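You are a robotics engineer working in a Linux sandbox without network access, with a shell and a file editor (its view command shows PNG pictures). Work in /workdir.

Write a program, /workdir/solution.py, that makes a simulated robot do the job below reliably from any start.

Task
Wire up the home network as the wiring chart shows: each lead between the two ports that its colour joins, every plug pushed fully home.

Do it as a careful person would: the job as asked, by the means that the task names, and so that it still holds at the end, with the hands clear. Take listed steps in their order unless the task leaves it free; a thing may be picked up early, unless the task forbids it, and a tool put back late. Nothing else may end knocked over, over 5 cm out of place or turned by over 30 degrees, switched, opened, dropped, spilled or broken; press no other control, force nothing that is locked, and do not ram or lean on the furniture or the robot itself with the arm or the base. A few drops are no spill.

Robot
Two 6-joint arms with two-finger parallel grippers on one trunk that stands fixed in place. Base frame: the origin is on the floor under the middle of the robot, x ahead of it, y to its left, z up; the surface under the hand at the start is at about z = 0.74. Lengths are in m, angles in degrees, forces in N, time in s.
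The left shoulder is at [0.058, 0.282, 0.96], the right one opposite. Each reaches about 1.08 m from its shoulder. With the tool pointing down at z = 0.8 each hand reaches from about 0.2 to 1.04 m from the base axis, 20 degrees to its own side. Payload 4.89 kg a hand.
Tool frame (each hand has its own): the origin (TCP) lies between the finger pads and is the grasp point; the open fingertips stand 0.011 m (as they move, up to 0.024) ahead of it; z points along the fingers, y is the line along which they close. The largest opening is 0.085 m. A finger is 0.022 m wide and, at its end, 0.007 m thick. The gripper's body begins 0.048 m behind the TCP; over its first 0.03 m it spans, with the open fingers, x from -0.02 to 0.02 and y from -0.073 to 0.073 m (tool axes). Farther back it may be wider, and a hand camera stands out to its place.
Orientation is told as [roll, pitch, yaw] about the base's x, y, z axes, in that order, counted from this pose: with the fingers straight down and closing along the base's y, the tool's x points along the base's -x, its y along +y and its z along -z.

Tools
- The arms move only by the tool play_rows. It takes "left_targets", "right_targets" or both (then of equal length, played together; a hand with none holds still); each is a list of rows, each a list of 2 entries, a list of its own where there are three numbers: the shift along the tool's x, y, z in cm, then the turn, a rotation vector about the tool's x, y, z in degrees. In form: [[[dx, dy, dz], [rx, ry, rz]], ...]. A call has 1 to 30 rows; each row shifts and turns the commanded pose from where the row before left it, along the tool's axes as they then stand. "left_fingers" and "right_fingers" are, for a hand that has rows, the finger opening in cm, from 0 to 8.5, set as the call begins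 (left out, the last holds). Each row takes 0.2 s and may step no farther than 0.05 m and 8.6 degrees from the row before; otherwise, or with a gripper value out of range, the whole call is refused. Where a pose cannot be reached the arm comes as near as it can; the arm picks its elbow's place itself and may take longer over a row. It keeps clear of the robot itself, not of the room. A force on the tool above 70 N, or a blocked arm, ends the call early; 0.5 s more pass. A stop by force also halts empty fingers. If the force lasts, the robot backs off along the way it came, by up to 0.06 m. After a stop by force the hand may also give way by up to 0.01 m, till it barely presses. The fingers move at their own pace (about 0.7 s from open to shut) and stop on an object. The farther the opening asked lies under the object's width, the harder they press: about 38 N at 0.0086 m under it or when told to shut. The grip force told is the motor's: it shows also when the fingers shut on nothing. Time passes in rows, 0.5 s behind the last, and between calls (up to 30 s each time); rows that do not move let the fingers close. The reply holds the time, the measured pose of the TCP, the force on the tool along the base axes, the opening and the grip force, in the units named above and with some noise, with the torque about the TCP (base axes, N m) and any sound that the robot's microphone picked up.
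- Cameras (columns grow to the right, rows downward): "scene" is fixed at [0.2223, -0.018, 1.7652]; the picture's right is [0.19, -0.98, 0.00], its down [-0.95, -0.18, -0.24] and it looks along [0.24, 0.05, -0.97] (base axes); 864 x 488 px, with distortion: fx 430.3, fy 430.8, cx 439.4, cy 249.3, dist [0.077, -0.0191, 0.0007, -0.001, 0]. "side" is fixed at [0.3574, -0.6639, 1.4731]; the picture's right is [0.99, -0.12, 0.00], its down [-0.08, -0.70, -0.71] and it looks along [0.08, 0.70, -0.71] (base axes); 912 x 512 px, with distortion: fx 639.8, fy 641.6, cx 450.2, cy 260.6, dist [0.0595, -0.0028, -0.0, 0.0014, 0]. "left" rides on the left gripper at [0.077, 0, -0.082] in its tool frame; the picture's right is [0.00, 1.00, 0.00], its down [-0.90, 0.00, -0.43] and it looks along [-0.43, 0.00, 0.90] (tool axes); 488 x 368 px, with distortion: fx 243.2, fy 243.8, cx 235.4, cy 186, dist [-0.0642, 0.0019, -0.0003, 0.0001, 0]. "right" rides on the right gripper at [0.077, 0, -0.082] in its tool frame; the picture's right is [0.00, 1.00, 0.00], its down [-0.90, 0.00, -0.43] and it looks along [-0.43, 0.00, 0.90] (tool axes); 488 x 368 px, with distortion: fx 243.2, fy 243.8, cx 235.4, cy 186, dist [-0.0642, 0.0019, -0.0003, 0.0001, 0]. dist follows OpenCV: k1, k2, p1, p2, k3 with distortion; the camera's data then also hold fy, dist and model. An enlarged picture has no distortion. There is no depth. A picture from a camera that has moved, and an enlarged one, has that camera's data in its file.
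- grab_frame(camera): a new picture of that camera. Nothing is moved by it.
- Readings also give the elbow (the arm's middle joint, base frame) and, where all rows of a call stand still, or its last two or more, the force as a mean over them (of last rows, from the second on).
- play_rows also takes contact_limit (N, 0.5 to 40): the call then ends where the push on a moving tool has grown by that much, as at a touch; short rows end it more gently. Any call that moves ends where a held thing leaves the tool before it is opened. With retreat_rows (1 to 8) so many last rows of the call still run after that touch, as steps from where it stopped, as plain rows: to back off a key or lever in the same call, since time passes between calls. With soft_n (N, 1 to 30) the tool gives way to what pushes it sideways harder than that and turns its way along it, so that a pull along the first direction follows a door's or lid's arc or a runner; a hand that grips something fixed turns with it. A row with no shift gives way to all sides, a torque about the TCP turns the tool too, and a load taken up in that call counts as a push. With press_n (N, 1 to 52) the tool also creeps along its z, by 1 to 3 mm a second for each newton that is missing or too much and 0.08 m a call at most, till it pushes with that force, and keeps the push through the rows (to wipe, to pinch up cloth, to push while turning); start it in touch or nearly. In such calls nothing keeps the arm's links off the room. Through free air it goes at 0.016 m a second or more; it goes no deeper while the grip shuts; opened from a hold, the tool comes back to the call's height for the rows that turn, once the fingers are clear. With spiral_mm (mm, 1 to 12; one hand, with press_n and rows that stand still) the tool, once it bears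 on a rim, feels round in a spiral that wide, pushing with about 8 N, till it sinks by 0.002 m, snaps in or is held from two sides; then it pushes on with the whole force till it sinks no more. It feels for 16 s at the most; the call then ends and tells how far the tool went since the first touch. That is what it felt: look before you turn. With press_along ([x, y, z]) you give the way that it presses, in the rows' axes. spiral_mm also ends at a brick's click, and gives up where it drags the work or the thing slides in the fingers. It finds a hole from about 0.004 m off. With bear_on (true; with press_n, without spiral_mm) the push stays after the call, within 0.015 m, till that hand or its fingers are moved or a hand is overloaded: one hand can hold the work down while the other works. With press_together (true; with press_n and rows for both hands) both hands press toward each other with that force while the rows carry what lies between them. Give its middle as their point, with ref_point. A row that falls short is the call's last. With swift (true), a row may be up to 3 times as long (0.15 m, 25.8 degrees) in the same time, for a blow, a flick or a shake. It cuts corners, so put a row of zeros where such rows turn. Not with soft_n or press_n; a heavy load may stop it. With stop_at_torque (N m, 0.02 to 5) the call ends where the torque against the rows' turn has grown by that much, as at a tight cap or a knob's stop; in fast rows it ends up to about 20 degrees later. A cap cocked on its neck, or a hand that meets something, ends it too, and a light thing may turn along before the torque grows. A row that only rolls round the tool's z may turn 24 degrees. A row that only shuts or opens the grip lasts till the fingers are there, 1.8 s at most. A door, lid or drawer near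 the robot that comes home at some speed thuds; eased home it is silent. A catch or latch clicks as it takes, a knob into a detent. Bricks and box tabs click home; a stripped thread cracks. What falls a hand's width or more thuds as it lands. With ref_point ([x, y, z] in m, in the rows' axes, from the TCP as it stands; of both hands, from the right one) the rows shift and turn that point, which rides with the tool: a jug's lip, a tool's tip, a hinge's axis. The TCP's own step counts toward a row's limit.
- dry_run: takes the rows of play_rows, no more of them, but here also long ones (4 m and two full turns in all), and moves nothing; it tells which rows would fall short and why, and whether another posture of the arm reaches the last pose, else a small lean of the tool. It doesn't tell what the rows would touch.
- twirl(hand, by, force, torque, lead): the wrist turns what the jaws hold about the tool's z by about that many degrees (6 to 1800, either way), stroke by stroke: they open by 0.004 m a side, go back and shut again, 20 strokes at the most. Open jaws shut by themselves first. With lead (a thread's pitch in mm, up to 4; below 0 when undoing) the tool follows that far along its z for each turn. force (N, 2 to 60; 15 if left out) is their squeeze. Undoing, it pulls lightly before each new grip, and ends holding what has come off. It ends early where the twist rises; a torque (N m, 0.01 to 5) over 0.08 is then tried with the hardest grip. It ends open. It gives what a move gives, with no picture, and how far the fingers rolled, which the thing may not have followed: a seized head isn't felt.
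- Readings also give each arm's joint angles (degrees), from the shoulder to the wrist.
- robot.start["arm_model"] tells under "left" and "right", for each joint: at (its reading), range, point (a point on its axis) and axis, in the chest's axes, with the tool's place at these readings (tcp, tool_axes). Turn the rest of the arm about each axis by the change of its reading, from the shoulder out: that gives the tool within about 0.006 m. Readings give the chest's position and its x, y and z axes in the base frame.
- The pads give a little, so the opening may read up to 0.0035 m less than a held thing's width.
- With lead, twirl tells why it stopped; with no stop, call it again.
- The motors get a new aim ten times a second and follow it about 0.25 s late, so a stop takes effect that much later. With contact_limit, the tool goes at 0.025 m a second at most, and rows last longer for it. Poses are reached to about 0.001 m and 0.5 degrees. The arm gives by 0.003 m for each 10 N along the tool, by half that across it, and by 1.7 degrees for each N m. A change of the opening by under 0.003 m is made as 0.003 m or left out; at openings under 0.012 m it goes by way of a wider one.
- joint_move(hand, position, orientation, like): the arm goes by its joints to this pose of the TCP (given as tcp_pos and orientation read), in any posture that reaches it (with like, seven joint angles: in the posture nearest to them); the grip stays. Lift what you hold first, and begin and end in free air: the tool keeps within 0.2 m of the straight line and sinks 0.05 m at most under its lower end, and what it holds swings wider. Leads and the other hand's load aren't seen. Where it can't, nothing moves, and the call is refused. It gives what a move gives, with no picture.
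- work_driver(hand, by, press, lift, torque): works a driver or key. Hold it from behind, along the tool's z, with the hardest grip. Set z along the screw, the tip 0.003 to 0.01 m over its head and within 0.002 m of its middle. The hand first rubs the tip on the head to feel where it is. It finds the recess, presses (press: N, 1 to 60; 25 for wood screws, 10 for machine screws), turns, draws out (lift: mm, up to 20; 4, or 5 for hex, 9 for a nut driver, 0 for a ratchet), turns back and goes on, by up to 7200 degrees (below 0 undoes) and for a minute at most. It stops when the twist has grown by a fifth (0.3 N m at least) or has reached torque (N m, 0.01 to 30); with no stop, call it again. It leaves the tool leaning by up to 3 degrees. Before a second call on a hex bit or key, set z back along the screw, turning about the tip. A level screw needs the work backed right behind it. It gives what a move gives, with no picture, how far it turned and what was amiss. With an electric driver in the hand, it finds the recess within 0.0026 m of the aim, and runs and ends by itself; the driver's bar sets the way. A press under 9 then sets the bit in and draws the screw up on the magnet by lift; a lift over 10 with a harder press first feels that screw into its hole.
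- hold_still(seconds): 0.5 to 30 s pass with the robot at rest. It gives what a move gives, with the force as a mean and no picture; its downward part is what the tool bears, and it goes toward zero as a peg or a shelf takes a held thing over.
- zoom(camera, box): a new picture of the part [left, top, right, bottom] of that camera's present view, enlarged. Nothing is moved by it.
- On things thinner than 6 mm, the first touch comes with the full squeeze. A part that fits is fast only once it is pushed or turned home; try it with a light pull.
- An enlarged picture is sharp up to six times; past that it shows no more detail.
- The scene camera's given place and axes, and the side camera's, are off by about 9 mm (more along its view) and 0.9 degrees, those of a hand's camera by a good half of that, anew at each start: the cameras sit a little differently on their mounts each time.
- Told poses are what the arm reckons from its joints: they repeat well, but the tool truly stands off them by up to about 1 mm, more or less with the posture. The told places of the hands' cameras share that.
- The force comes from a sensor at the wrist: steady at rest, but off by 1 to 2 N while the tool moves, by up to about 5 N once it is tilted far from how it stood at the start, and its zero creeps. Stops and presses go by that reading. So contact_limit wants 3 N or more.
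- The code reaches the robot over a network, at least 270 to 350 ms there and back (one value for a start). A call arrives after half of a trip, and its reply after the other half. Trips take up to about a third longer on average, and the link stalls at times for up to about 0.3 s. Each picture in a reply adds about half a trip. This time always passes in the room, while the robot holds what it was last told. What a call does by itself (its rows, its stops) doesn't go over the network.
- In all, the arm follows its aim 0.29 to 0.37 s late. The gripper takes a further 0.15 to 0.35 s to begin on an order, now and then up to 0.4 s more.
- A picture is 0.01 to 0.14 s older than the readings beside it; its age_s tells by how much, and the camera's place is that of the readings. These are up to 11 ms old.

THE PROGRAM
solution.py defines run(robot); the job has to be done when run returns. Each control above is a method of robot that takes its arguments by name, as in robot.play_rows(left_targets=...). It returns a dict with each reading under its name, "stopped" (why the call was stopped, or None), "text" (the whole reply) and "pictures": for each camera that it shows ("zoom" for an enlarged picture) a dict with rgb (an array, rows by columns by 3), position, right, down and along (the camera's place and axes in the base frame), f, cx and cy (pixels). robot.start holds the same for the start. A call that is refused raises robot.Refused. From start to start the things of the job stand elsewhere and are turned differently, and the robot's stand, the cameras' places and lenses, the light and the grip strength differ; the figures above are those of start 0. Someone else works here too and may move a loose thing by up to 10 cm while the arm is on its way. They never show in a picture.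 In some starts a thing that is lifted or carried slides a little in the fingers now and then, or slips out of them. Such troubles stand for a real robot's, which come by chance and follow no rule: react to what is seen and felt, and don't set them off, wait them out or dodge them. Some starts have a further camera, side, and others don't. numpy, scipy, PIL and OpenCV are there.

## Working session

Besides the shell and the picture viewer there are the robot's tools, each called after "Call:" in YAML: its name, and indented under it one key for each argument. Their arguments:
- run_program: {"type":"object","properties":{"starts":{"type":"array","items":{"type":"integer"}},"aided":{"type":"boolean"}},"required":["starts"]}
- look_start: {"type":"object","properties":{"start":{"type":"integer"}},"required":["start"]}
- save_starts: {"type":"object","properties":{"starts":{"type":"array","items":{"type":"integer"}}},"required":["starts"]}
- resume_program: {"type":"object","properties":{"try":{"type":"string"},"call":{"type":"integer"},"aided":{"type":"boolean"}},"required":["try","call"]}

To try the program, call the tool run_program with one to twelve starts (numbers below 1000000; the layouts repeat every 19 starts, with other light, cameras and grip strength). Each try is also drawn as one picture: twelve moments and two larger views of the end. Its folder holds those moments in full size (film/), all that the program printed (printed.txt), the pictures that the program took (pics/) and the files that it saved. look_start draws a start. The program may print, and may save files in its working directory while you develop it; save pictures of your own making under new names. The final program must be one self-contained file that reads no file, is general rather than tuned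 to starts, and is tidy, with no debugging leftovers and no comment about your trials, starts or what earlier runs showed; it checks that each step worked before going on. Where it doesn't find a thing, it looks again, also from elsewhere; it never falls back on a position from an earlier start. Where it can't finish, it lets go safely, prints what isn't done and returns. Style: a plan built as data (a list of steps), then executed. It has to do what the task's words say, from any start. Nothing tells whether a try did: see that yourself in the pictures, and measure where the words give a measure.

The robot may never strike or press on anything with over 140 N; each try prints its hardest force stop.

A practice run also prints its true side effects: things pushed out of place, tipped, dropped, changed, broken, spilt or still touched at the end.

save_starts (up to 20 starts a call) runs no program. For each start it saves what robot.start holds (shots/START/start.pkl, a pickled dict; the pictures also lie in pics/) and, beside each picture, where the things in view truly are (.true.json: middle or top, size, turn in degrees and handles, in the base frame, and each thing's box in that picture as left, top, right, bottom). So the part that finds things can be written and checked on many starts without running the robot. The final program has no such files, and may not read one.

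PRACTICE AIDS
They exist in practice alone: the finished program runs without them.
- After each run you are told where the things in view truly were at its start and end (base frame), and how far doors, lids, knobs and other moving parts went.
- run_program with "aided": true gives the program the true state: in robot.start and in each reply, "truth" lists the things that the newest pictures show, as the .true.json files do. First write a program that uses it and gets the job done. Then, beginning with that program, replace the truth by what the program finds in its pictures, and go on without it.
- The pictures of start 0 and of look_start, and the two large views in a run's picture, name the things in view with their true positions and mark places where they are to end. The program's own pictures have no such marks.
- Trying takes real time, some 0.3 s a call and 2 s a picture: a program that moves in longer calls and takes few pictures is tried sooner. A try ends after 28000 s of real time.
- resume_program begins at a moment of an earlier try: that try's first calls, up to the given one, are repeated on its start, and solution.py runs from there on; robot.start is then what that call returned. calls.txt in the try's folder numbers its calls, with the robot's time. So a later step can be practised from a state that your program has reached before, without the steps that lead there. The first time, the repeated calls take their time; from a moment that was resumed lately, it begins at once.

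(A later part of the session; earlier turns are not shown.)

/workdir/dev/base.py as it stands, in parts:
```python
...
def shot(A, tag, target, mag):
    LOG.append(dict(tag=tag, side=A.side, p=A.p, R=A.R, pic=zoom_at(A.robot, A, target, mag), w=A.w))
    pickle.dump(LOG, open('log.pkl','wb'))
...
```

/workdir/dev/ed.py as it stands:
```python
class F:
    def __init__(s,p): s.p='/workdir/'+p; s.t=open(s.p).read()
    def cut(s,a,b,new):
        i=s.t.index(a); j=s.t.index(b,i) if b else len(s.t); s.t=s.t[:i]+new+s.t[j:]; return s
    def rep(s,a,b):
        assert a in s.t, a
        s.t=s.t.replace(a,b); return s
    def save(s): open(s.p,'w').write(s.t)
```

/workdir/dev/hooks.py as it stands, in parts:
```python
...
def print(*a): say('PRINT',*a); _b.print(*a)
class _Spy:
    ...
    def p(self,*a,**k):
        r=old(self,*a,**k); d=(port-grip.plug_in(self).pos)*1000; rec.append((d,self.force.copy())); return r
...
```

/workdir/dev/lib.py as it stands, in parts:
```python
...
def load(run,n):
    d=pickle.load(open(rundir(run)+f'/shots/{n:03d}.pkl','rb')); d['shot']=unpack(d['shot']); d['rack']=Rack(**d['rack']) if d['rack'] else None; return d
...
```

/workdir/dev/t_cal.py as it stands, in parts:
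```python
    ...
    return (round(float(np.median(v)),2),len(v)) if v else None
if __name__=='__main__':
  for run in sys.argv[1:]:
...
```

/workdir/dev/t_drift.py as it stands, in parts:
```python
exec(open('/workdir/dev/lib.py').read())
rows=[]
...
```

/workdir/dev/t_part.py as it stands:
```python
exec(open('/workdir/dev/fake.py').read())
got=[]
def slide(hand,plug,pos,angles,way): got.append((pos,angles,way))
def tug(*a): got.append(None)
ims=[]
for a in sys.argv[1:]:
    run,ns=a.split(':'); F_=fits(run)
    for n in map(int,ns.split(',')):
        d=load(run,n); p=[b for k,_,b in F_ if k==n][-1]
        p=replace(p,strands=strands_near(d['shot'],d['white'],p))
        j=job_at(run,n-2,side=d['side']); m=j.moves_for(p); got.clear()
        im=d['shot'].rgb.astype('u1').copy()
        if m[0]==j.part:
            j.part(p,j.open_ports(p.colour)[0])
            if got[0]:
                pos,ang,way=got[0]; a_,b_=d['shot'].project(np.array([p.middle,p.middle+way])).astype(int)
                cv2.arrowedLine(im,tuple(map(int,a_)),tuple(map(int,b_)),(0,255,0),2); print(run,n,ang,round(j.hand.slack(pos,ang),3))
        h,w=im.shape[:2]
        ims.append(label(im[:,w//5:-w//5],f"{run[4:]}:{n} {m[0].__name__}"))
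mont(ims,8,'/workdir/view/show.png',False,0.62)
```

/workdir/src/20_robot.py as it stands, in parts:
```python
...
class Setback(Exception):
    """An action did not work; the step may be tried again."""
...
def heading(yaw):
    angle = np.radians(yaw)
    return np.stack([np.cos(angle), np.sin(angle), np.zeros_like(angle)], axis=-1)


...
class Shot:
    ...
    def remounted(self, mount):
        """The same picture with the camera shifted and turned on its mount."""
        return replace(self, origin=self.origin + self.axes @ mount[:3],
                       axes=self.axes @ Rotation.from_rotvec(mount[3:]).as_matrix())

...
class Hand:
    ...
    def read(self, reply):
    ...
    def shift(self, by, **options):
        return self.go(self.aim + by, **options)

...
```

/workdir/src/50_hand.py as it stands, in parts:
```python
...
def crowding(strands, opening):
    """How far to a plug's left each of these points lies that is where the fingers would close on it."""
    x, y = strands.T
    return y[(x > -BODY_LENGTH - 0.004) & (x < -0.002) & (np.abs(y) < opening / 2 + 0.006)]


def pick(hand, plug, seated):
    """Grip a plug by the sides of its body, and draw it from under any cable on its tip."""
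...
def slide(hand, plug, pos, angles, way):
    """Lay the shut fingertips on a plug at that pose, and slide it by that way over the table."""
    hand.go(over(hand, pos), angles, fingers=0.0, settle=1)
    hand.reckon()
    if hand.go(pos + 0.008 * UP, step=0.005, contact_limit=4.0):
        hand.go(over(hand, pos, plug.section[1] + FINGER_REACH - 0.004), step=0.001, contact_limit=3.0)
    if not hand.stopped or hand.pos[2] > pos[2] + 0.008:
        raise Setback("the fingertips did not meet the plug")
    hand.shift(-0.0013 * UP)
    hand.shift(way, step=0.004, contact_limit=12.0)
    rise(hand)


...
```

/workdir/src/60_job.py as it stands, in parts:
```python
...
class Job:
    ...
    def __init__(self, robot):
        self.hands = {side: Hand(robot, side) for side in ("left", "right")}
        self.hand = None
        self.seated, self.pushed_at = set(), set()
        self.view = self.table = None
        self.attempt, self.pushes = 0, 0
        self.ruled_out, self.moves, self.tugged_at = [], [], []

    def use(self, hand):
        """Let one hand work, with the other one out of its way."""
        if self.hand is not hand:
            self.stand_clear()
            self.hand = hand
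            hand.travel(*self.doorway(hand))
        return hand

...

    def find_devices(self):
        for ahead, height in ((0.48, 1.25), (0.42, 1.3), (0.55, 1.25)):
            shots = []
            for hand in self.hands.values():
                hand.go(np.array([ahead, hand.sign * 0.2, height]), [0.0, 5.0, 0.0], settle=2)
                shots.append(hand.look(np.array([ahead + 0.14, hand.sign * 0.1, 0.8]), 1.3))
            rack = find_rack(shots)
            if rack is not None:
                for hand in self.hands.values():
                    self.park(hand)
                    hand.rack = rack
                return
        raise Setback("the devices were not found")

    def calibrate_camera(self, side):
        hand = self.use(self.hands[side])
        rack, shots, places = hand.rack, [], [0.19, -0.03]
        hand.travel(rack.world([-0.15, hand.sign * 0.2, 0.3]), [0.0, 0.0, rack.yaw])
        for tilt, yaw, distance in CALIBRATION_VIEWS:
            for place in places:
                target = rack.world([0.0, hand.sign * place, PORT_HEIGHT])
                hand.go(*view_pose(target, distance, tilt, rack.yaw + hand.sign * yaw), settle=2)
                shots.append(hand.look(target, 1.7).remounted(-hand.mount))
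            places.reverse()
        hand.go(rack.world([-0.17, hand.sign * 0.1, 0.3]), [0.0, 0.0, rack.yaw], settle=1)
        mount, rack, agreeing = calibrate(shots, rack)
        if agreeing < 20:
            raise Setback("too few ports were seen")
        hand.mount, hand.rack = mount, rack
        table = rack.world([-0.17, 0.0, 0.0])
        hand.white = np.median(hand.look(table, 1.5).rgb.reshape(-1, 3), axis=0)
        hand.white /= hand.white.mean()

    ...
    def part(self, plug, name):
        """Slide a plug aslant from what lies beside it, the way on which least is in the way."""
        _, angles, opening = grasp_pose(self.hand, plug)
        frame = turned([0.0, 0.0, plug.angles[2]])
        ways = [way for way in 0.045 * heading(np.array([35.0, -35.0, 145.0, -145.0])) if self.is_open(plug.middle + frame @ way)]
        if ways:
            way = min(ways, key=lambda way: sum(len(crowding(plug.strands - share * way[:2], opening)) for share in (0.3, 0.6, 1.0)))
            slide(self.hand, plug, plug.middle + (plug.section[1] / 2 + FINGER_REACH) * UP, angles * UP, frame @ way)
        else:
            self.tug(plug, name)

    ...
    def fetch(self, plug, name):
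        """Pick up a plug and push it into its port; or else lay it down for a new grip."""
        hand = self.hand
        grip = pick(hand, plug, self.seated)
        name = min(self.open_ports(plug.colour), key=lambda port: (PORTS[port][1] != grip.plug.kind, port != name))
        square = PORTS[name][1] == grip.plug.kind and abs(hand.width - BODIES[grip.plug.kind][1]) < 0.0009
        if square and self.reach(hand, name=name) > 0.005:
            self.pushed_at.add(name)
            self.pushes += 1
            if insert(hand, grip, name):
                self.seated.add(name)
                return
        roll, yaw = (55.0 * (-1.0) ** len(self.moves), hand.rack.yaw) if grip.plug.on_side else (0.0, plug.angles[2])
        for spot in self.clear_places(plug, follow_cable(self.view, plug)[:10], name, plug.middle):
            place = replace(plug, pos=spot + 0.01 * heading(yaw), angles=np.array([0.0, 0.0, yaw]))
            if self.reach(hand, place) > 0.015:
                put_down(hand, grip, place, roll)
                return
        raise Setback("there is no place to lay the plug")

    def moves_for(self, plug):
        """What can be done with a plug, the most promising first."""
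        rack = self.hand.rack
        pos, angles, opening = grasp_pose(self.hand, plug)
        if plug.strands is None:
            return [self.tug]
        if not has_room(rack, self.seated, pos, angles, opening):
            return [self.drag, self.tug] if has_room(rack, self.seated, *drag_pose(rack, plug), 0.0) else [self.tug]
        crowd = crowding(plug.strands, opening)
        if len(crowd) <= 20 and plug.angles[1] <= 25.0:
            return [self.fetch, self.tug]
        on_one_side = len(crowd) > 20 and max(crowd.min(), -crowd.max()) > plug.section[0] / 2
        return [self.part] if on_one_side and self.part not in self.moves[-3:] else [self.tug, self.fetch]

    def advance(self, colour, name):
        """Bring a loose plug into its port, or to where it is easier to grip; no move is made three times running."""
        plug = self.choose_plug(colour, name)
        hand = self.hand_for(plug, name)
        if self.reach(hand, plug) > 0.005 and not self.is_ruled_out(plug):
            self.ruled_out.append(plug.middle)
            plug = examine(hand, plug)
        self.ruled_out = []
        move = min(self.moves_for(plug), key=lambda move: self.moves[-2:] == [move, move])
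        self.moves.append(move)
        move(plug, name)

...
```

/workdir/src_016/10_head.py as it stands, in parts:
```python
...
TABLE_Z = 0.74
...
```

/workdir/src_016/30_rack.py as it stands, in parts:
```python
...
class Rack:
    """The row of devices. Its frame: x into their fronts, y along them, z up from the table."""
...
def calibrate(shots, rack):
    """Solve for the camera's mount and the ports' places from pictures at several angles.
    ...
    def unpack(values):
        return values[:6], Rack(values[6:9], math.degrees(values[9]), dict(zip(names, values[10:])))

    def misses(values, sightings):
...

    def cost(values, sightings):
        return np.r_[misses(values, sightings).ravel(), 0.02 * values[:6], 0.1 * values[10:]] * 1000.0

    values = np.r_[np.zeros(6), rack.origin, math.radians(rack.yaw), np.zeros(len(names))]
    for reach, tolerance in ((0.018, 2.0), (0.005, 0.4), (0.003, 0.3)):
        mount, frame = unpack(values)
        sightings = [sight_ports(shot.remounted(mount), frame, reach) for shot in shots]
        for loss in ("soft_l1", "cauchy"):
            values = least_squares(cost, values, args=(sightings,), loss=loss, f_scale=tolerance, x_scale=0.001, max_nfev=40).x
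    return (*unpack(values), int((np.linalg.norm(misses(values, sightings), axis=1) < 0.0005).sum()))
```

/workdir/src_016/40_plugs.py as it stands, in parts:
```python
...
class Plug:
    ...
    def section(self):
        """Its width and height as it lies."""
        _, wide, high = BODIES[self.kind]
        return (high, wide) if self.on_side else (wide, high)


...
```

View /workdir/view/a.png

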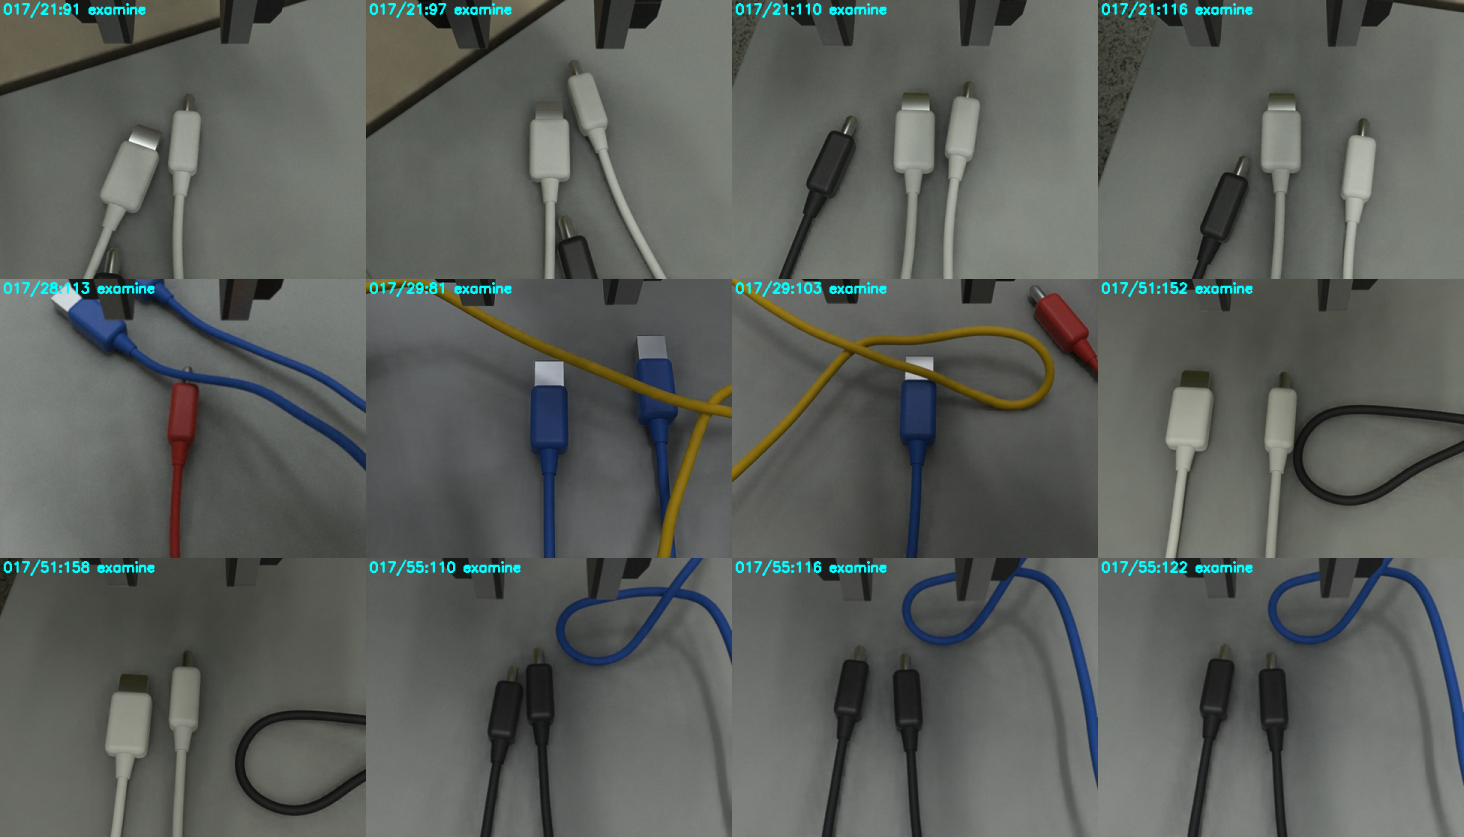

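View /workdir/view/show.png

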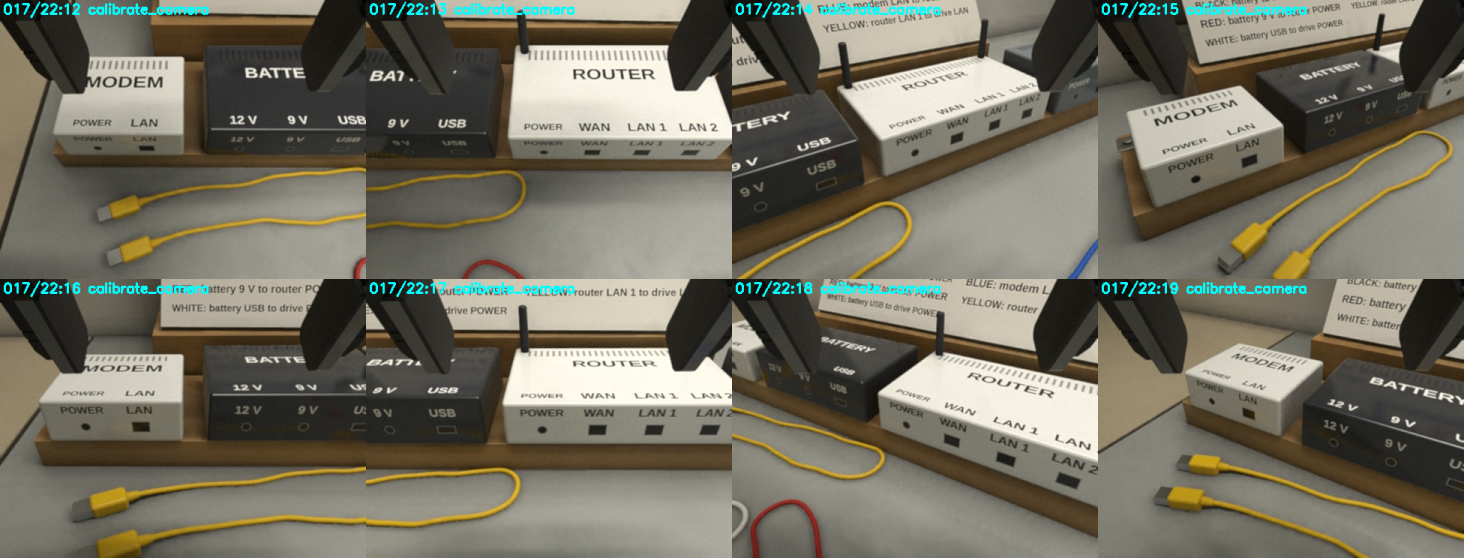

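```bash
cd /workdir && cat > dev/t_cal2.py <<'E'
exec(open('/workdir/dev/lib.py').read())
_sp=sight_ports
def sight_ports(shot,rack,reach):
    r=_sp(shot,rack,reach); log.append(len(r)); return r
def caldata(run):
    ds=[load(run,n) for n in range(1,22)]; ds=[d for d in ds if d['by']=='calibrate_camera']
    return ds[:8],ds[9:17]
if __name__=='__main__' and len(sys.argv)>1:
  for r in sorted(glob.glob('/workdir/runs/%s*'%sys.argv[1])):
    run=os.path.basename(r).replace('_start','/')
    for ds in caldata(run):
        log=[]; t=time.time()
        res=calibrate([d['shot'] for d in ds],ds[0]['rack']); m,rack=res[:2]
        print(run,ds[0]['side'][0],(m[:3]*1000).round(1),np.degrees(m[3:]).round(1),((rack.origin-ds[0]['rack'].origin)*1000).round(1),res[2:],*[''.join(map(str,log[i:i+8])) for i in range(0,len(log),8)])
E
python dev/t_cal2.py 017; python dev/t_cal2.py 016
```

```text
017/18 r [ 3.6 -0.4 11.2] [-0.3  0.1  0.3] [-0.1 -6.4 -0.2] (46,) 22234243 55775575 55775575
017/18 l [-6.2  1.6 -4.4] [-0.2 -0.4 -0.1] [ 2.1 -7.7  0.9] (48,) 23024442 56875674 56875674
017/21 r [-1.2 -0.8  6.3] [ 0.2 -0.2  0.7] [ 0.7 -4.9  0.3] (45,) 54434565 56665575 56665575
017/21 l [-4.7  6.1 -1.2] [-0.1  0.  -0. ] [ 0.3 -4.   0.7] (45,) 24864644 56864664 56864664
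017/22 r [ 3.4 -4.4 -7.5] [ 0.3 -0.4 -0.4] [-7.5  6.1  0. ] (46,) 33555555 56765575 56765575
017/22 l [  5.  -17.9  14. ] [-0.4 -0.   0.6] [ -7.7   3.6 -25.8] (32,) 12222244 10232364 11654674
017/24 r [-2.2  5.  -0.9] [ 0.4 -0.4 -0.1] [-3.3 -4.5 -0.6] (46,) 12244432 56665585 56665585
017/24 l [ 3.8  2.3 -3.7] [ 0.1 -0.3 -0.2] [-2.9 -4.1  0.9] (40,) 13332432 35864674 35864674
017/26 r [4.  0.9 4.7] [-0.2 -0.2 -0.1] [ 6.  -2.5 -0.6] (47,) 56675575 56775575 56775575
017/26 l [-0.9 -0.6 -1.8] [-0.4 -0.1  0.5] [ 5.2 -0.9 -0.9] (44,) 23323353 56874674 56874674
017/28 r [ 0.9  2.3 -2.6] [-0.6 -0.4 -0.3] [ 6.2 -2.7 -0.1] (44,) 33652321 55665575 55665575
017/28 l [-2.3  2.5 -2.1] [ 0.2 -0.4 -0. ] [ 6.4 -1.8 -0. ] (42,) 32024244 55774554 55774554
017/29 r [ 0.6 -3.2 11.2] [-0.5 -0.1  0.5] [ 2.  -2.7 -0. ] (45,) 12224232 56665575 56665575
017/29 l [-4.4 -3.2  4.7] [ 0.4  0.3 -0. ] [ 1.3 -3.5 -0.4] (45,) 23322452 46864674 46864674
017/33 r [-1.7 -0.1 -7.4] [-0.2 -0.4  0.4] [ 4.1 -3.  -0.2] (49,) 32443212 56775685 56775685
017/33 l [0.4 3.1 6.2] [ 0.3  0.1 -0.1] [ 6.  -3.2 -0.2] (45,) 44564663 56864664 56864664
017/39 r [-1.9  3.7 -6.9] [-0.3  0.9  0.3] [ 9.3  1.9 -0.9] (48,) 22122221 56765685 56765685
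017/39 l [ 5.1 -0.3 -3.1] [-0.4 -0.3 -0.5] [10.7  3.5  0.4] (48,) 22222222 56775684 56875684
017/49 r [-1.4  3.2  0.4] [-0.4 -0.3 -0.3] [ 4.1 -0.5 -0.4] (48,) 22454521 56675685 56675685
017/49 l [-3.7 -1.4  5.4] [-0.2  0.4 -0.4] [ 6.2 -0.4 -0.1] (46,) 23353562 56864674 56864674
017/51 r [ 3.9  1.  -5.1] [-0.2  0.   0. ] [-0.3  2.6  0.8] (48,) 22443431 56775585 56775585
017/51 l [-2.2 -4.2  1.2] [ 0.2  0.2 -0.2] [-2.4  3.6 -0.2] (44,) 23332442 46864674 46864674
017/55 r [-3.4 -0.8 11. ] [-0.  -0.7 -0. ] [ 1.7 -5.8 -0. ] (44,) 44223275 56665575 56665575
017/55 l [ 4.4 -3.  -4.6] [-0.4 -0.6 -0. ] [ 2.7 -4.4 -1.1] (45,) 23312342 23333474 46864684
016/19 r [ 0.7 -5.7 10.5] [-0.1  0.2 -0.3] [-6.1  3.3 -0.6] (45,) 32232232 56665575 56665575
016/19 l [ 5.4 -5.1 -2. ] [ 0.1 -0.2  0.2] [-7.6  3.4  0.2] (45,) 24653652 46864674 46864674
016/20 r [-3.   2.8 -3.2] [-0.1 -0.3  0.4] [ 6.5 -2.3  0.2] (49,) 32673321 56775685 56775685
016/20 l [ 1.1  3.  -4.5] [-0.1  0.1  0.2] [ 8.2 -2.2  0.1] (46,) 22322222 56864674 56864674
016/23 r [ 7.5  5.3 -2.5] [-0.2  0.1 -0.5] [ 8.5  7.7 -0.1] (47,) 43213265 56775665 56775665
016/23 l [ 5.7  0.9 -2.4] [-0.5 -0.1  0.1] [ 7.5  6.8 -0.5] (49,) 23432322 56875684 56875684
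016/25 r [ 0.4 -2.4 -8.9] [ 0.1 -0.2 -0.2] [2.5 1.7 0.5] (48,) 22123243 56775675 56775675
016/25 l [-3.9  3.7 -9. ] [ 0.2  0.7 -0.4] [ 1.   1.6 -0.3] (47,) 23552442 56865674 56865674
016/27 r [-0.9 -1.   8.4] [-0.2 -0.7  0. ] [ 4.3 -7.2 -0.6] (45,) 22223303 56665575 56665585
016/27 l [ 3.2  3.9 -0.2] [ 0.  -0.6 -0.1] [ 4.8 -6.6 -0.4] (44,) 00222231 46774664 46774664
016/30 r [ 1.9 -5.8  3. ] [0.1 0.5 0.1] [ 2.1 -3.   0.3] (47,) 42345555 56775575 56775575
016/30 l [-1.8  2.1 -6.3] [-0.2 -0.5  0.6] [ 3.6 -3.7 -0. ] (48,) 24402332 56875674 56875674
016/31 r [-0.9 -3.5 -8.6] [-0.1 -0.1 -0.2] [-0.1  3.4  0.2] (48,) 33244245 56775675 56775675
016/31 l [ 3.  -1.1  2. ] [-0.5  0.   0.1] [0.  2.8 0.1] (42,) 44354663 54764664 54764664
016/32 r [-4.5  4.6 -1. ] [-0.3  0.1  0.4] [ 5.  -3.1  0.7] (46,) 22233401 56675585 56675585
016/32 l [2.6 5.5 0.1] [-0.3  0.3 -0.2] [ 5.1 -1.6 -0.6] (43,) 23333532 46764664 46764664
016/34 r [ 1.9 -0.9 -2.2] [ 0.2 -0.3  0.3] [-0.4  0.6 -0.2] (47,) 33564532 56675585 56675585
016/34 l [ 2.2 -4.   6.1] [ 0.2 -0.2  0.1] [-0.   1.3 -0.2] (46,) 24453542 56864674 56864674
016/35 r [-4.8  4.2 -4.8] [-0.7 -0.5  0.7] [12.3 -6.8  0.6] (49,) 11112100 55775685 56775685
016/35 l [ 5.6 -0.7 -1.3] [-0.1  0.   0.3] [12.6 -8.2  0.6] (46,) 20022212 57764674 57764674
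016/36 r [-2.8  2.6 -5.2] [0.8 0.3 0.2] [-3.6 -0.1  0.1] (47,) 56775575 56775575 56775575
016/36 l [2.8 0.3 6.1] [-0.3 -0.2  0.3] [-3.5 -0.4 -0.6] (44,) 22312332 35354444 46764674
016/37 r [-1.  -0.9 -1.4] [-0.5  0.5  0.3] [ 5.6 -4.1 -0.2] (47,) 33334344 56775575 56775575
016/37 l [-3.2  4.8  3. ] [-0.4  0.1 -0.7] [ 7.3 -3.8  0.8] (43,) 34764664 45864664 45864664
```

```bash
cd /workdir && nproc && cp -r src src_017 && cat > dev/t_cal3.py <<'E'
# stress test: perturb camera mount and first rack guess; compare with the unperturbed, converged result
import os; os.environ['OMP_NUM_THREADS']='1'; os.environ['OPENBLAS_NUM_THREADS']='1'
exec(open('/workdir/dev/lib.py').read()); cv2.setNumThreads(1)
from multiprocessing import Pool
def caldata(run):
    ds=[load(run,n) for n in range(1,22)]; ds=[d for d in ds if d['by']=='calibrate_camera']
    return ds[:8],ds[9:17]
K=float(sys.argv[1]); N=int(sys.argv[2])
def one(run):
    out=[]; rng=np.random.default_rng(abs(hash(int(run[4:]))))
    for ds in caldata(run):
        r0=ds[0]['rack']; true=np.array([round((r0.origin[0]-0.0075)/0.05)*0.05+0.0075,round((r0.origin[1]-0.01)/0.05)*0.05+0.01,0.74])
        for k in range(N):
            m=np.r_[rng.normal(size=3)*0.003,np.radians(rng.normal(size=3)*0.3)]*K*(k>0)
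            r=Rack(r0.origin+np.r_[rng.normal(size=2)*0.004,0]*K*(k>0),r0.yaw+rng.normal()*0.5*K*(k>0))
            t=time.time(); res=calibrate([d['shot'].remounted(m) for d in ds],r)
            out.append((run,ds[0]['side'][0],k,np.abs(res[1].origin-true).max()*1000,res[2],time.time()-t))
    return out
runs=[os.path.basename(r).replace('_start','/') for p in ('016','017') for r in sorted(glob.glob('/workdir/runs/%s*'%p))]
with Pool(os.cpu_count()) as p: R=sum(p.map(one,runs),[])
bad=[r for r in R if r[3]>3]; good=[r for r in R if r[3]<=3]
print('n',len(R),'bad',len(bad),'time',np.mean([r[5] for r in R]).round(2),'good err',np.percentile([r[3] for r in good],[50,90,100]).round(2),'good counts',np.percentile([r[4] for r in good],[0,1,5,50]))
print([(r[0],r[1],r[2],round(r[3]),r[4]) for r in bad][:40])
E
time python dev/t_cal3.py 1.0 4
```

```text
2
n 192 bad 9 time 0.89 good err [0.85 1.59 2.04] good counts [16. 40. 42. 46.]
[('016/35', 'r', 2, 12, 9), ('017/21', 'r', 3, 8, 13), ('017/21', 'l', 1, 26, 34), ('017/22', 'r', 3, 48, 8), ('017/22', 'l', 0, 26, 32), ('017/22', 'l', 1, 26, 34), ('017/22', 'l', 3, 43, 9), ('017/24', 'l', 1, 30, 13), ('017/29', 'r', 3, 7, 34)]
real	1m27.286s
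user	2m47.287s
sys	0m0.413s
```

```bash
cd /workdir && python - <<'E'
exec(open('dev/ed.py').read())
f=F('src/30_rack.py')
f.cut('    def cost(values, sightings):','    return (*unpack','''    def cost(values, sightings, tolerance):
        expected = np.r_[values[:6], values[8] - TABLE_Z]
        return np.r_[misses(values, sightings).ravel(), 0.07 * tolerance * expected, 0.3 * tolerance * values[10:]] * 1000.0

    values = np.r_[np.zeros(6), rack.origin, math.radians(rack.yaw), np.zeros(len(names))]
    for reach, tolerance in ((0.024, 3.0), (0.018, 2.0), (0.012, 1.0), (0.005, 0.4), (0.003, 0.3)):
        mount, frame = unpack(values)
        sightings = [sight_ports(shot.remounted(mount), frame, reach) for shot in shots]
        for loss in ("soft_l1", "cauchy"):
            values = least_squares(cost, values, args=(sightings, tolerance), loss=loss, f_scale=tolerance, x_scale=0.001, max_nfev=40).x
''')
f.save()
E
time python dev/t_cal3.py 1.0 4; python dev/t_cal3.py 2.0 3
```

```text
n 192 bad 0 time 1.47 good err [0.84 1.61 2.04] good counts [40. 40. 42. 46.]
[]
n 144 bad 6 time 1.45 good err [0.84 1.64 2.09] good counts [17. 40. 42. 46.]
[('016/31', 'r', 1, 63, 7), ('016/31', 'l', 2, 28, 33), ('016/35', 'l', 1, 48, 12), ('017/28', 'r', 1, 14, 18), ('017/29', 'r', 2, 54, 4), ('017/39', 'r', 1, 12, 14)]
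real	2m22.537s
user	4m41.108s
sys	0m0.416s
```

```bash
cd /workdir && python - <<'E'
exec(open('dev/ed.py').read())
f=F('src/60_job.py')
f.rep('''        hand = self.use(self.hands[side])
        rack, shots, places = hand.rack, [], [0.19, -0.03]
''','''        """Calibrate a hand's camera on the ports, from other places at each new attempt."""
        hand, aside = self.use(self.hands[side]), (0.0, 0.03, 0.06, -0.02)[self.attempt % 4]
        rack, shots, places = hand.rack, [], [0.19 - aside, -0.03 + aside]
''')
f.rep('''        if agreeing < 20:
            raise Setback("too few ports were seen")
        hand.mount, hand.rack = mount, rack
''','''        if agreeing < 25 or abs(rack.origin[2] - TABLE_Z) > 0.006:
            raise Setback("the views of the ports do not agree")
        for other in self.hands.values():
            if not other.mount.any():
                other.rack = rack
        hand.mount = mount
''')
f.rep('''    def find_devices(self):
''','''    def find_devices(self):
        """Look for the row of devices from above, from up to three places."""
''')
f.save()
E
sed -n 305,313p runs/017_start21/calls.txt
cat > solution.py <<'E'
import numpy as np
def show(r): print(r['t'],np.round(np.array(r['left_tcp_pos'])*1000,1),r['left_orientation'],r['left_ft_force'],r['left_wrist_torque'],r['left_gripper_width'],r['stopped'])
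def run(robot):
    show(robot.start)
    a=np.radians(35); d=0.375*np.array([-np.cos(a),np.sin(a),0])
    for i in range(12):
        show(robot.play_rows(left_targets=[[d.tolist(),[0,0,0]]],contact_limit=12.0))
E
```

```text
305 727.9 s play_rows
306 728.3 s zoom
307 731.5 s play_rows
308 735.8 s play_rows
309 738.8 s play_rows
310 740.0 s play_rows
311 742.7 s play_rows
312 747.5 s play_rows
313 755.6 s play_rows
```

Call:
resume_program:
  try: "017_start21"
  call: 310
  aided: false

```text
start 21: the program ran to its end; ended at 754 s after 12 calls; force stops 0; side effects: net white lead a is still touched; picture: runs/018_start21/film.png
truly, at the start (base frame, m): black lead middle [0.441, 0.008, 0.743]; black plug middle [0.463, 0.148, 0.746], turned -14.0 degrees; black plug middle [0.501, 0.135, 0.746], turned -12.0 degrees; red lead middle [0.361, -0.192, 0.741]; red plug middle [0.387, -0.331, 0.746], turned -161.0 degrees; red plug middle [0.425, -0.318, 0.746], turned -161.0 degrees; white lead middle [0.433, 0.103, 0.744]; white plug middle [0.447, 0.242, 0.745], turned -14.0 degrees; white plug middle [0.486, 0.232, 0.746], turned -14.0 degrees; blue lead middle [0.492, -0.051, 0.743]; blue plug middle [0.507, -0.192, 0.746], turned -167.0 degrees; blue plug middle [0.547, -0.185, 0.746], turned -166.0 degrees; yellow lead middle [0.645, 0.037, 0.742]; yellow plug middle [0.623, 0.178, 0.746], turned 1.0 degrees; yellow plug middle [0.663, 0.179, 0.746], turned 1.0 degrees; spacer middle [0.448, -0.391, 0.746], turned 90.0 degrees
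truly, at the end (base frame, m): black lead middle [0.431, 0.026, 0.743]; black plug middle [0.405, 0.197, 0.746], turned -10.0 degrees; black plug middle [0.576, 0.091, 0.746], turned -42.0 degrees; red lead middle [0.361, -0.192, 0.741]; red plug middle [0.387, -0.331, 0.746], turned -161.0 degrees; red plug middle [0.425, -0.318, 0.746], turned -161.0 degrees; white lead middle [0.44, 0.096, 0.742]; white plug middle [0.408, 0.243, 0.745], turned 12.0 degrees; white plug middle [0.457, 0.223, 0.746], turned 0.0 degrees; blue lead middle [0.6, 0.038, 0.768]; blue plug middle [0.696, 0.183, 0.786], turned -90.0 degrees; blue plug middle [0.696, -0.108, 0.786], turned -90.0 degrees; yellow lead middle [0.588, -0.207, 0.766]; yellow plug middle [0.696, -0.152, 0.786], turned -89.0 degrees; yellow plug middle [0.696, -0.312, 0.786], turned -90.0 degrees; folded white t-shirt middle [0.55, 0.455, 0.771], turned -89.0 degrees
740.0 [436.3 214.8 773.9] [0.1, 0.0, 99.3] [-0.2, 0.4, 3.2] [-0.03, 0.02, -0.02] 0.0 None
741.1 [434.2 216.9 773.9] [0.0, 0.0, 99.3] [1.4, -1.0, 3.3] [-0.03, 0.0, -0.01] 0.0 None
742.4 [431.1 220.2 773.8] [0.1, 0.1, 99.3] [1.3, -1.9, 3.1] [-0.01, 0.02, -0.02] 0.0 None
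743.5 [428.5 222.4 773.9] [0.1, 0.1, 99.3] [1.4, -1.7, 3.2] [0.02, 0.0, -0.01] 0.0 None
744.7 [425.8 225.2 773.8] [0.0, 0.1, 99.3] [1.7, -1.4, 3.5] [-0.05, -0.02, -0.02] 0.0 None
745.9 [423.8 228.  773.8] [0.0, 0.1, 99.3] [1.8, -1.4, 3.1] [0.03, -0.01, -0.02] 0.0 None
747.1 [420.5 230.5 773.9] [0.0, 0.1, 99.3] [1.5, -1.3, 3.3] [-0.02, -0.02, -0.02] 0.0 None
748.3 [417.9 233.8 773.8] [0.0, 0.1, 99.3] [1.7, -1.1, 2.8] [-0.03, 0.01, -0.04] 0.0 None
749.5 [415.2 236.2 773.9] [0.1, 0.1, 99.3] [1.4, -1.5, 3.5] [-0.06, -0.04, -0.03] 0.0 None
750.7 [412.3 238.9 774. ] [0.1, 0.1, 99.3] [1.5, -1.8, 3.6] [-0.03, 0.02, 0.0] 0.0 None
751.9 [410.4 241.7 774.1] [0.1, 0.0, 99.3] [1.6, -1.2, 3.2] [0.01, -0.04, -0.02] 0.0 None
753.0 [407.2 244.2 774. ] [0.0, 0.1, 99.3] [1.8, -1.1, 3.5] [-0.03, -0.02, -0.01] 0.0 None
754.2 [404.5 247.  773.9] [0.1, 0.1, 99.3] [1.4, -1.4, 3.2] [-0.02, 0.01, -0.01] 0.0 None
```

```bash
cd /workdir && cat > solution.py <<'E'
import numpy as np
def show(r): print(r['t'],np.round(np.array(r['left_tcp_pos'])*1000,1),r['left_ft_force'],(r['stopped'] or '')[:100])
def run(robot):
    a=np.radians(35); d=0.375*np.array([-np.cos(a),np.sin(a),0])
    for i in range(14):
        r=robot.play_rows(left_targets=[[(d*(-1)**i).tolist(),[0,0,0]]]*12,contact_limit=12.0); show(r)
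        if r['stopped']: print(r['text'][:900])
E
```

```text
(no output)
```

Call:
resume_program:
  try: "017_start21"
  call: 310
  aided: false

```text
start 21: the program ran to its end; ended at 784 s after 14 calls; force stops 1, the hardest at 70 N; side effects: none; picture: runs/019_start21/film.png
truly, at the start (base frame, m): black lead middle [0.441, 0.008, 0.743]; black plug middle [0.463, 0.148, 0.746], turned -14.0 degrees; black plug middle [0.501, 0.135, 0.746], turned -12.0 degrees; red lead middle [0.361, -0.192, 0.741]; red plug middle [0.387, -0.331, 0.746], turned -161.0 degrees; red plug middle [0.425, -0.318, 0.746], turned -161.0 degrees; white lead middle [0.433, 0.103, 0.744]; white plug middle [0.447, 0.242, 0.745], turned -14.0 degrees; white plug middle [0.486, 0.232, 0.746], turned -14.0 degrees; blue lead middle [0.492, -0.051, 0.743]; blue plug middle [0.507, -0.192, 0.746], turned -167.0 degrees; blue plug middle [0.547, -0.185, 0.746], turned -166.0 degrees; yellow lead middle [0.645, 0.037, 0.742]; yellow plug middle [0.623, 0.178, 0.746], turned 1.0 degrees; yellow plug middle [0.663, 0.179, 0.746], turned 1.0 degrees; spacer middle [0.448, -0.391, 0.746], turned 90.0 degrees
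truly, at the end (base frame, m): black lead middle [0.429, 0.027, 0.743]; black plug middle [0.401, 0.197, 0.746], turned -3.0 degrees; black plug middle [0.576, 0.091, 0.746], turned -41.0 degrees; red lead middle [0.361, -0.192, 0.741]; red plug middle [0.387, -0.331, 0.746], turned -161.0 degrees; red plug middle [0.425, -0.318, 0.746], turned -161.0 degrees; white lead middle [0.434, 0.113, 0.742]; white plug middle [0.386, 0.265, 0.745], turned 27.0 degrees; white plug middle [0.457, 0.225, 0.746], turned 6.0 degrees; blue lead middle [0.601, 0.038, 0.768]; blue plug middle [0.696, 0.183, 0.786], turned -90.0 degrees; blue plug middle [0.696, -0.108, 0.786], turned -90.0 degrees; yellow lead middle [0.588, -0.207, 0.766]; yellow plug middle [0.696, -0.152, 0.786], turned -89.0 degrees; yellow plug middle [0.696, -0.312, 0.786], turned -90.0 degrees; folded white t-shirt middle [0.55, 0.455, 0.771], turned -89.0 degrees
 [1.4, -1.2, 2.9] 
751.4 [400.9 251.4 773.8] [1.2, -1.8, 2.8] stopped in row 6 (left hand): the force on the tool changed by as much as was asked; the commanded p
t: 751.4
left_tcp_pos: [0.4009, 0.2514, 0.7738]
left_orientation: [0.1, 0.1, 99.3]
left_ft_force: [1.2, -1.8, 2.8]
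left_wrist_torque: [0.01, 0.02, 0.01]
left_gripper_width: 0.0
left_finger_force: 29.9
left_joint angles: [5.6, 13.1, 0.0, 142.9, 155.9, 89.9, 104.8]
left_elbow: [0.1551, 0.4041, 1.374]
right_tcp_pos: [-0.0232, -0.817, 1.2194]
right_orientation: [0.0, 0.3, -79.9]
right_ft_force: [1.3, -0.4, 1.5]
right_wrist_torque: [0.04, 0.17, 0.01]
right_gripper_width: 0.0296
right_finger_force: 0.1
right_joint angles: [-121.0, -13.3, 0.0, 90.2, 76.7, 90.2, -41.1]
right_elbow: [0.116, -0.3399, 1.374]
left joints allow a turn about the tool's z of: [280.0, -70.0]
chest position: [0.0, -0.0001, 0.9598]
chest axes: [[1.0, 0.0, -0.0001], [0.0, 1.0, 0.0001], [0.0001, -0.0001, 1.0]]
stopped in row 6 (left hand): the force on the tool changed by as much as was asked; the commanded pose now lies on
754.9 [368.2 283.4 773.8] [1.5, -1.3, 3.6] 
756.9 [378.3 272.8 774. ] [0.2, -0.3, 0.9] stopped in row 6 (left hand): the force on the tool passed its limit at 70 N (the readings are from 
t: 756.9
left_tcp_pos: [0.3783, 0.2728, 0.774]
left_orientation: [0.2, 0.0, 99.3]
left_ft_force: [0.2, -0.3, 0.9]
left_wrist_torque: [-0.07, 0.02, -0.01]
left_gripper_width: 0.0
left_finger_force: 32.2
left_joint angles: [2.3, 10.1, 0.0, 147.4, 157.3, 90.0, 101.6]
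left_elbow: [0.134, 0.4101, 1.3779]
right_tcp_pos: [-0.0232, -0.8169, 1.2195]
right_orientation: [0.0, 0.3, -79.9]
right_ft_force: [0.8, 0.1, 1.2]
right_wrist_torque: [0.0, 0.09, -0.01]
right_gripper_width: 0.0296
right_finger_force: 0.1
right_joint angles: [-121.0, -13.3, 0.0, 90.2, 76.7, 90.2, -41.0]
right_elbow: [0.116, -0.3399, 1.374]
left joints allow a turn about the tool's z of: [270.0, -70.0]
chest position: [0.0, 0.0, 0.9598]
chest axes: [[1.0, 0.0, -0.0001], [0.0, 1.0, 0.0], [0.0001, 0.0, 1.0]]
stops so far: 1, the hardest at 70 N
stopped in row 6 (left hand): the force on the tool passed its limit at 70 N (the readin
760.2 [346.8 305.8 774. ] [0.5, -0.3, 0.1] 
763.6 [378.6 273.3 774. ] [0.6, 0.2, 0.3] 
767.0 [346.9 305.4 774.1] [0.5, -0.3, 0.4] 
770.4 [378.1 273.2 773.9] [0.4, 0.4, 0.3] 
773.8 [346.8 305.4 774.1] [0.6, 0.1, 0.4] 
777.3 [378.6 273.3 774. ] [0.1, 0.4, 0.2] 
780.6 [346.4 305.6 774. ] [0.3, -0.1, 0.0] 
784.0 [378.2 273.  774.2] [0.2, 0.2, 0.5]
```

```bash
cd /workdir && python - <<'E'
import glob,re,collections
C=collections.Counter()
for f in sorted(glob.glob('runs/01[1-7]_start*/out.txt')):
    if '017_start22' in f: continue
    L=[re.sub(r' +',' ',l) for l in open(f) if 'loose_plugs' not in l and 'drift' not in l]
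    for i,l in enumerate(L):
        if re.search(r'\] (slide|drag_out) ',l) and 'SETBACK' not in l:
            j=i-1
            while 'examine' not in L[j]: j-=1
            seg=L[j:i]; part=any("['part']" in s for s in seg); kind=re.search(r'<\w+ (\w+)',L[j])[1]
            n=sum('stop at' in s for s in seg); hard=any('STOP' in s for s in seg)
            C[(part,kind,n,hard)]+=1
            if n>1 or part: print(f[5:-8],part,kind,[s.split('stop at')[1].strip()[:38] for s in seg if 'stop at' in s],hard, re.search(r'<.*?>',next(s for s in L[i:] if 'examine' in s))[0][-38:])
for k in sorted(C): print(k,C[k])
E
```

```text
011_start11 False lan ['[ 606. -207.9 776.7] [0.8 0.3 0.5] w 0', '[ 588.1 -208. 776.6] [-1.9 0.9 3.8] w '] False -208.2 746.6] [ -0. -0. -111.7] s0.79>
011_start11 False barrel ['[640.4 202.6 775.8] [-0.1 0.3 1.9] w 0', '[636.8 202.6 775.9] [-1.1 0.4 1.4] w 0'] True 3.3 200.4 746.1] [ 0. 0. -39.3] s0.50>
014_start13 False lan ['[540. 226.5 776.1] [-0.4 0.3 1. ] w 0.', '[528.3 203.2 776.6] [-0.7 3. 2.9] w 0.'] False .9 215.6 745.7] [-1.9 -0. 95.3] s0.70>
014_start16 False lan ['[625. 132.5 776.7] [-0.5 -0.1 0.5] w 0', '[571.7 132.1 840. ] [ 0.8 -0.7 -1.6] w', '[551.8 123.3 833.7] [ 1.1 -0.3 -1. ] w', '[553.4 123.8 842.9] [ 3.8 1.2 -2.2] w ', '[545.8 161.5 849.8] [ 3.3 -1. -2.6] w ', '[538.6 138.9 842.7] [ 3.9 1.2 -2.2] w ', '[538.9 139.2 848.6] [ 6.5 2.4 -3.8] w '] False  269.6 746.2] [ -3.9 -0. 101.1] s0.86>
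014_start17 False lan ['[ 556. -111.7 777.1] [-0.2 0.4 0.5] w ', '[ 519.5 -111.4 777.2] [-0.4 0.3 0.3] w'] True  -110.9 746.4] [ 4.4 -0. -94.7] s0.89>
017_start18 True barrel ['[331.8 238.9 776.1] [ 1. 1.3 -0.8] w 0'] False 8 267.1 745.8] [ 0.5 -0. 103.3] s0.99>
017_start21 True usb ['[436.6 214.9 774. ] [ 0.3 -0.3 0.9] w ', '[415.4 236. 774. ] [-0.6 0.2 1.7] w 0.'] True 422. 230. 745.7] [-0.4 0. 99.6] s0.82>
017_start24 True barrel ['[416.5 195.3 776.2] [-0.3 0.5 -0.4] w '] False 8 214.9 746.9] [ -0.1 0. 111.8] s0.62>
017_start26 True barrel ['[416.3 195.3 775.8] [-0.6 0. 1.4] w 0.'] False .5 205.5 745.1] [ 0.4 0. 123.1] s0.99>
017_start28 True barrel ['[ 392.2 -172.9 775.4] [ 0.6 -0.1 0.8] '] False 7 -166.2 746. ] [ 0.7 0. -14.7] s0.94>
017_start39 True barrel ['[484.3 147.7 775.9] [0.3 0. 0.6] w 0.0'] False 3.1 146.9 746.4] [-1.3 0. 92.1] s0.69>
017_start51 True lan ['[ 403.1 -242.9 777.3] [-0.1 -0.4 0.8] ', '[ 405.8 -249.9 777.3] [-0.1 -2. 3.8] w'] False  -245. 747.3] [ -1.4 0. -107.1] s0.86>
017_start51 True barrel ['[309.5 150.2 775.6] [ 0.1 -0.6 0.3] w '] False 2.1 160.1 745.8] [ 1.9 0. 97.1] s1.00>
017_start51 True barrel ['[328.2 108.5 776.5] [-0.4 -0.2 0.7] w '] False 9 125.8 746.8] [ -0.1 0. 115.8] s0.98>
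017_start51 True barrel ['[ 308.1 -194.2 776.1] [-0.2 -0.2 1.3] '] False -207. 746.8] [ -1.8 -0. -130.8] s0.97>
017_start55 True barrel ['[460.7 103.4 775.3] [-0.4 0.7 1.2] w 0'] False 70.9 90.2 744.9] [-1.2 0. 92.9] s0.65>
(False, 'barrel', 1, False) 10
(False, 'barrel', 2, True) 1
(False, 'lan', 1, False) 100
(False, 'lan', 2, False) 2
(False, 'lan', 2, True) 1
(False, 'lan', 7, False) 1
(False, 'usb', 1, False) 10
(True, 'barrel', 1, False) 9
(True, 'lan', 2, False) 1
(True, 'usb', 2, True) 1
```

```bash
cd /workdir && cat > solution.py <<'E'
import numpy as np
def run(robot):
    a=np.radians(35); u=np.array([-np.cos(a),np.sin(a),0]); p0=np.array(robot.start['left_tcp_pos']); w=np.array([-0.697,0.717,0]); at=0
    for step in (0.15,0.375,0.15,0.375):
        out=[]
        for i in range(8):
            d=(4.0 if i%2==0 else 0.0)-at; n=max(1,int(np.ceil(abs(d)/step)))
            r=robot.play_rows(left_targets=[[(u*d/n).tolist(),[0,0,0]]]*n,contact_limit=12.0)
            at=100*(np.array(r['left_tcp_pos'])-p0)@w
            out.append(f"{at:.1f}:{r['left_ft_force'][2]:.0f}"+('' if not r['stopped'] else 'HARD' if '70 N' in r['stopped'] else 'stop'))
        print(step,*out)
E
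```

```text
(no output)
```

Call:
resume_program:
  try: "017_start21"
  call: 310
  aided: false

```text
start 21: the program ran to its end; ended at 866 s after 32 calls; force stops 0; side effects: net white lead a is still touched; picture: runs/020_start21/film.png
truly, at the start (base frame, m): black lead middle [0.441, 0.008, 0.743]; black plug middle [0.463, 0.148, 0.746], turned -14.0 degrees; black plug middle [0.501, 0.135, 0.746], turned -12.0 degrees; red lead middle [0.361, -0.192, 0.741]; red plug middle [0.387, -0.331, 0.746], turned -161.0 degrees; red plug middle [0.425, -0.318, 0.746], turned -161.0 degrees; white lead middle [0.433, 0.103, 0.744]; white plug middle [0.447, 0.242, 0.745], turned -14.0 degrees; white plug middle [0.486, 0.232, 0.746], turned -14.0 degrees; blue lead middle [0.492, -0.051, 0.743]; blue plug middle [0.507, -0.192, 0.746], turned -167.0 degrees; blue plug middle [0.547, -0.185, 0.746], turned -166.0 degrees; yellow lead middle [0.645, 0.037, 0.742]; yellow plug middle [0.623, 0.178, 0.746], turned 1.0 degrees; yellow plug middle [0.663, 0.179, 0.746], turned 1.0 degrees; spacer middle [0.448, -0.391, 0.746], turned 90.0 degrees
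truly, at the end (base frame, m): black lead middle [0.43, 0.027, 0.743]; black plug middle [0.406, 0.197, 0.746], turned -10.0 degrees; black plug middle [0.576, 0.091, 0.746], turned -41.0 degrees; red lead middle [0.361, -0.192, 0.741]; red plug middle [0.387, -0.331, 0.746], turned -161.0 degrees; red plug middle [0.425, -0.318, 0.746], turned -161.0 degrees; white lead middle [0.433, 0.099, 0.742]; white plug middle [0.406, 0.247, 0.745], turned 16.0 degrees; white plug middle [0.457, 0.223, 0.746], turned 1.0 degrees; blue lead middle [0.601, 0.038, 0.768]; blue plug middle [0.696, 0.183, 0.786], turned -90.0 degrees; blue plug middle [0.696, -0.108, 0.786], turned -90.0 degrees; yellow lead middle [0.588, -0.207, 0.766]; yellow plug middle [0.696, -0.152, 0.786], turned -89.0 degrees; yellow plug middle [0.696, -0.312, 0.786], turned -90.0 degrees; folded white t-shirt middle [0.55, 0.455, 0.771], turned -89.0 degrees
0.15 3.8:3 0.2:4 3.8:4 0.2:3 3.9:3 0.1:3 3.8:4 0.2:4
0.375 4.0:4stop 3.1:2stop 4.0:3 3.0:3stop 3.9:3 3.5:3stop 3.9:3 3.4:2stop
0.15 3.9:3 0.1:4 3.9:3 0.2:3 3.8:3 0.2:4 3.8:3 0.2:4
0.375 3.8:3 2.1:3stop 4.0:4 3.6:3stop 4.0:3 3.6:2stop 3.9:3 3.0:3stop
```

```bash
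cd /workdir && python - <<'E'
exec(open('dev/ed.py').read())
F('src/50_hand.py').rep("hand.shift(way, step=0.004, contact_limit=12.0)","hand.shift(way, step=0.0015, contact_limit=12.0)").rep(
 "and slide it by that way over the table.","and slide it slowly by that way over the table.").save()
f=F('src/60_job.py')
f.rep("0.045 * heading(np.array([35.0, -35.0, 145.0, -145.0]))","0.05 * heading(np.array([20.0, -20.0, 160.0, -160.0]))")
f.rep("tugged_at","tried_at")
f.rep('''        hand = self.hand
        grip = pick(''','''        hand = self.hand
        self.tried_at.append(plug.middle)
        grip = pick(''')
f.cut("        crowd = crowding(plug.strands, opening)\n","    def advance(",'''        crowd = crowding(plug.strands, opening)
        crowded = len(crowd) > 20
        covered = crowded and max(crowd.min(), -crowd.max()) < plug.section[0] / 2
        if covered or plug.angles[1] > 25.0:
            return [self.tug, self.fetch]
        if crowded or any(np.linalg.norm(plug.middle - spot) < 0.005 for spot in self.tried_at):
            return [self.tug, self.fetch] if self.part in self.moves[-3:] else [self.part]
        return [self.fetch, self.tug]

''')
f.save()
E
sed -i 's/tugged_at/tried_at/' dev/t_tug.py
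sed -i 's/j=job_at(run,n-2,side=d\[.side.\]); m=/j=job_at(run,n-2,side=d["side"]); j.tried_at=[p.middle]; m=/' dev/t_part.py
python dev/t_part.py 016/20:75 016/30:62,69 016/32:110,152 016/37:97,124,144,170 017/21:91,97,110 017/28:113 017/29:103 017/51:158 017/55:110 >/dev/null; grep -h drift runs/017_start*/out.txt | wc -l; grep -h 'port None\|feel_for' runs/017_start*/out.txt | wc -l; grep -h 'port None\|feel_for' runs/016_start*/out.txt | wc -l
```

```text
23
9
13
```

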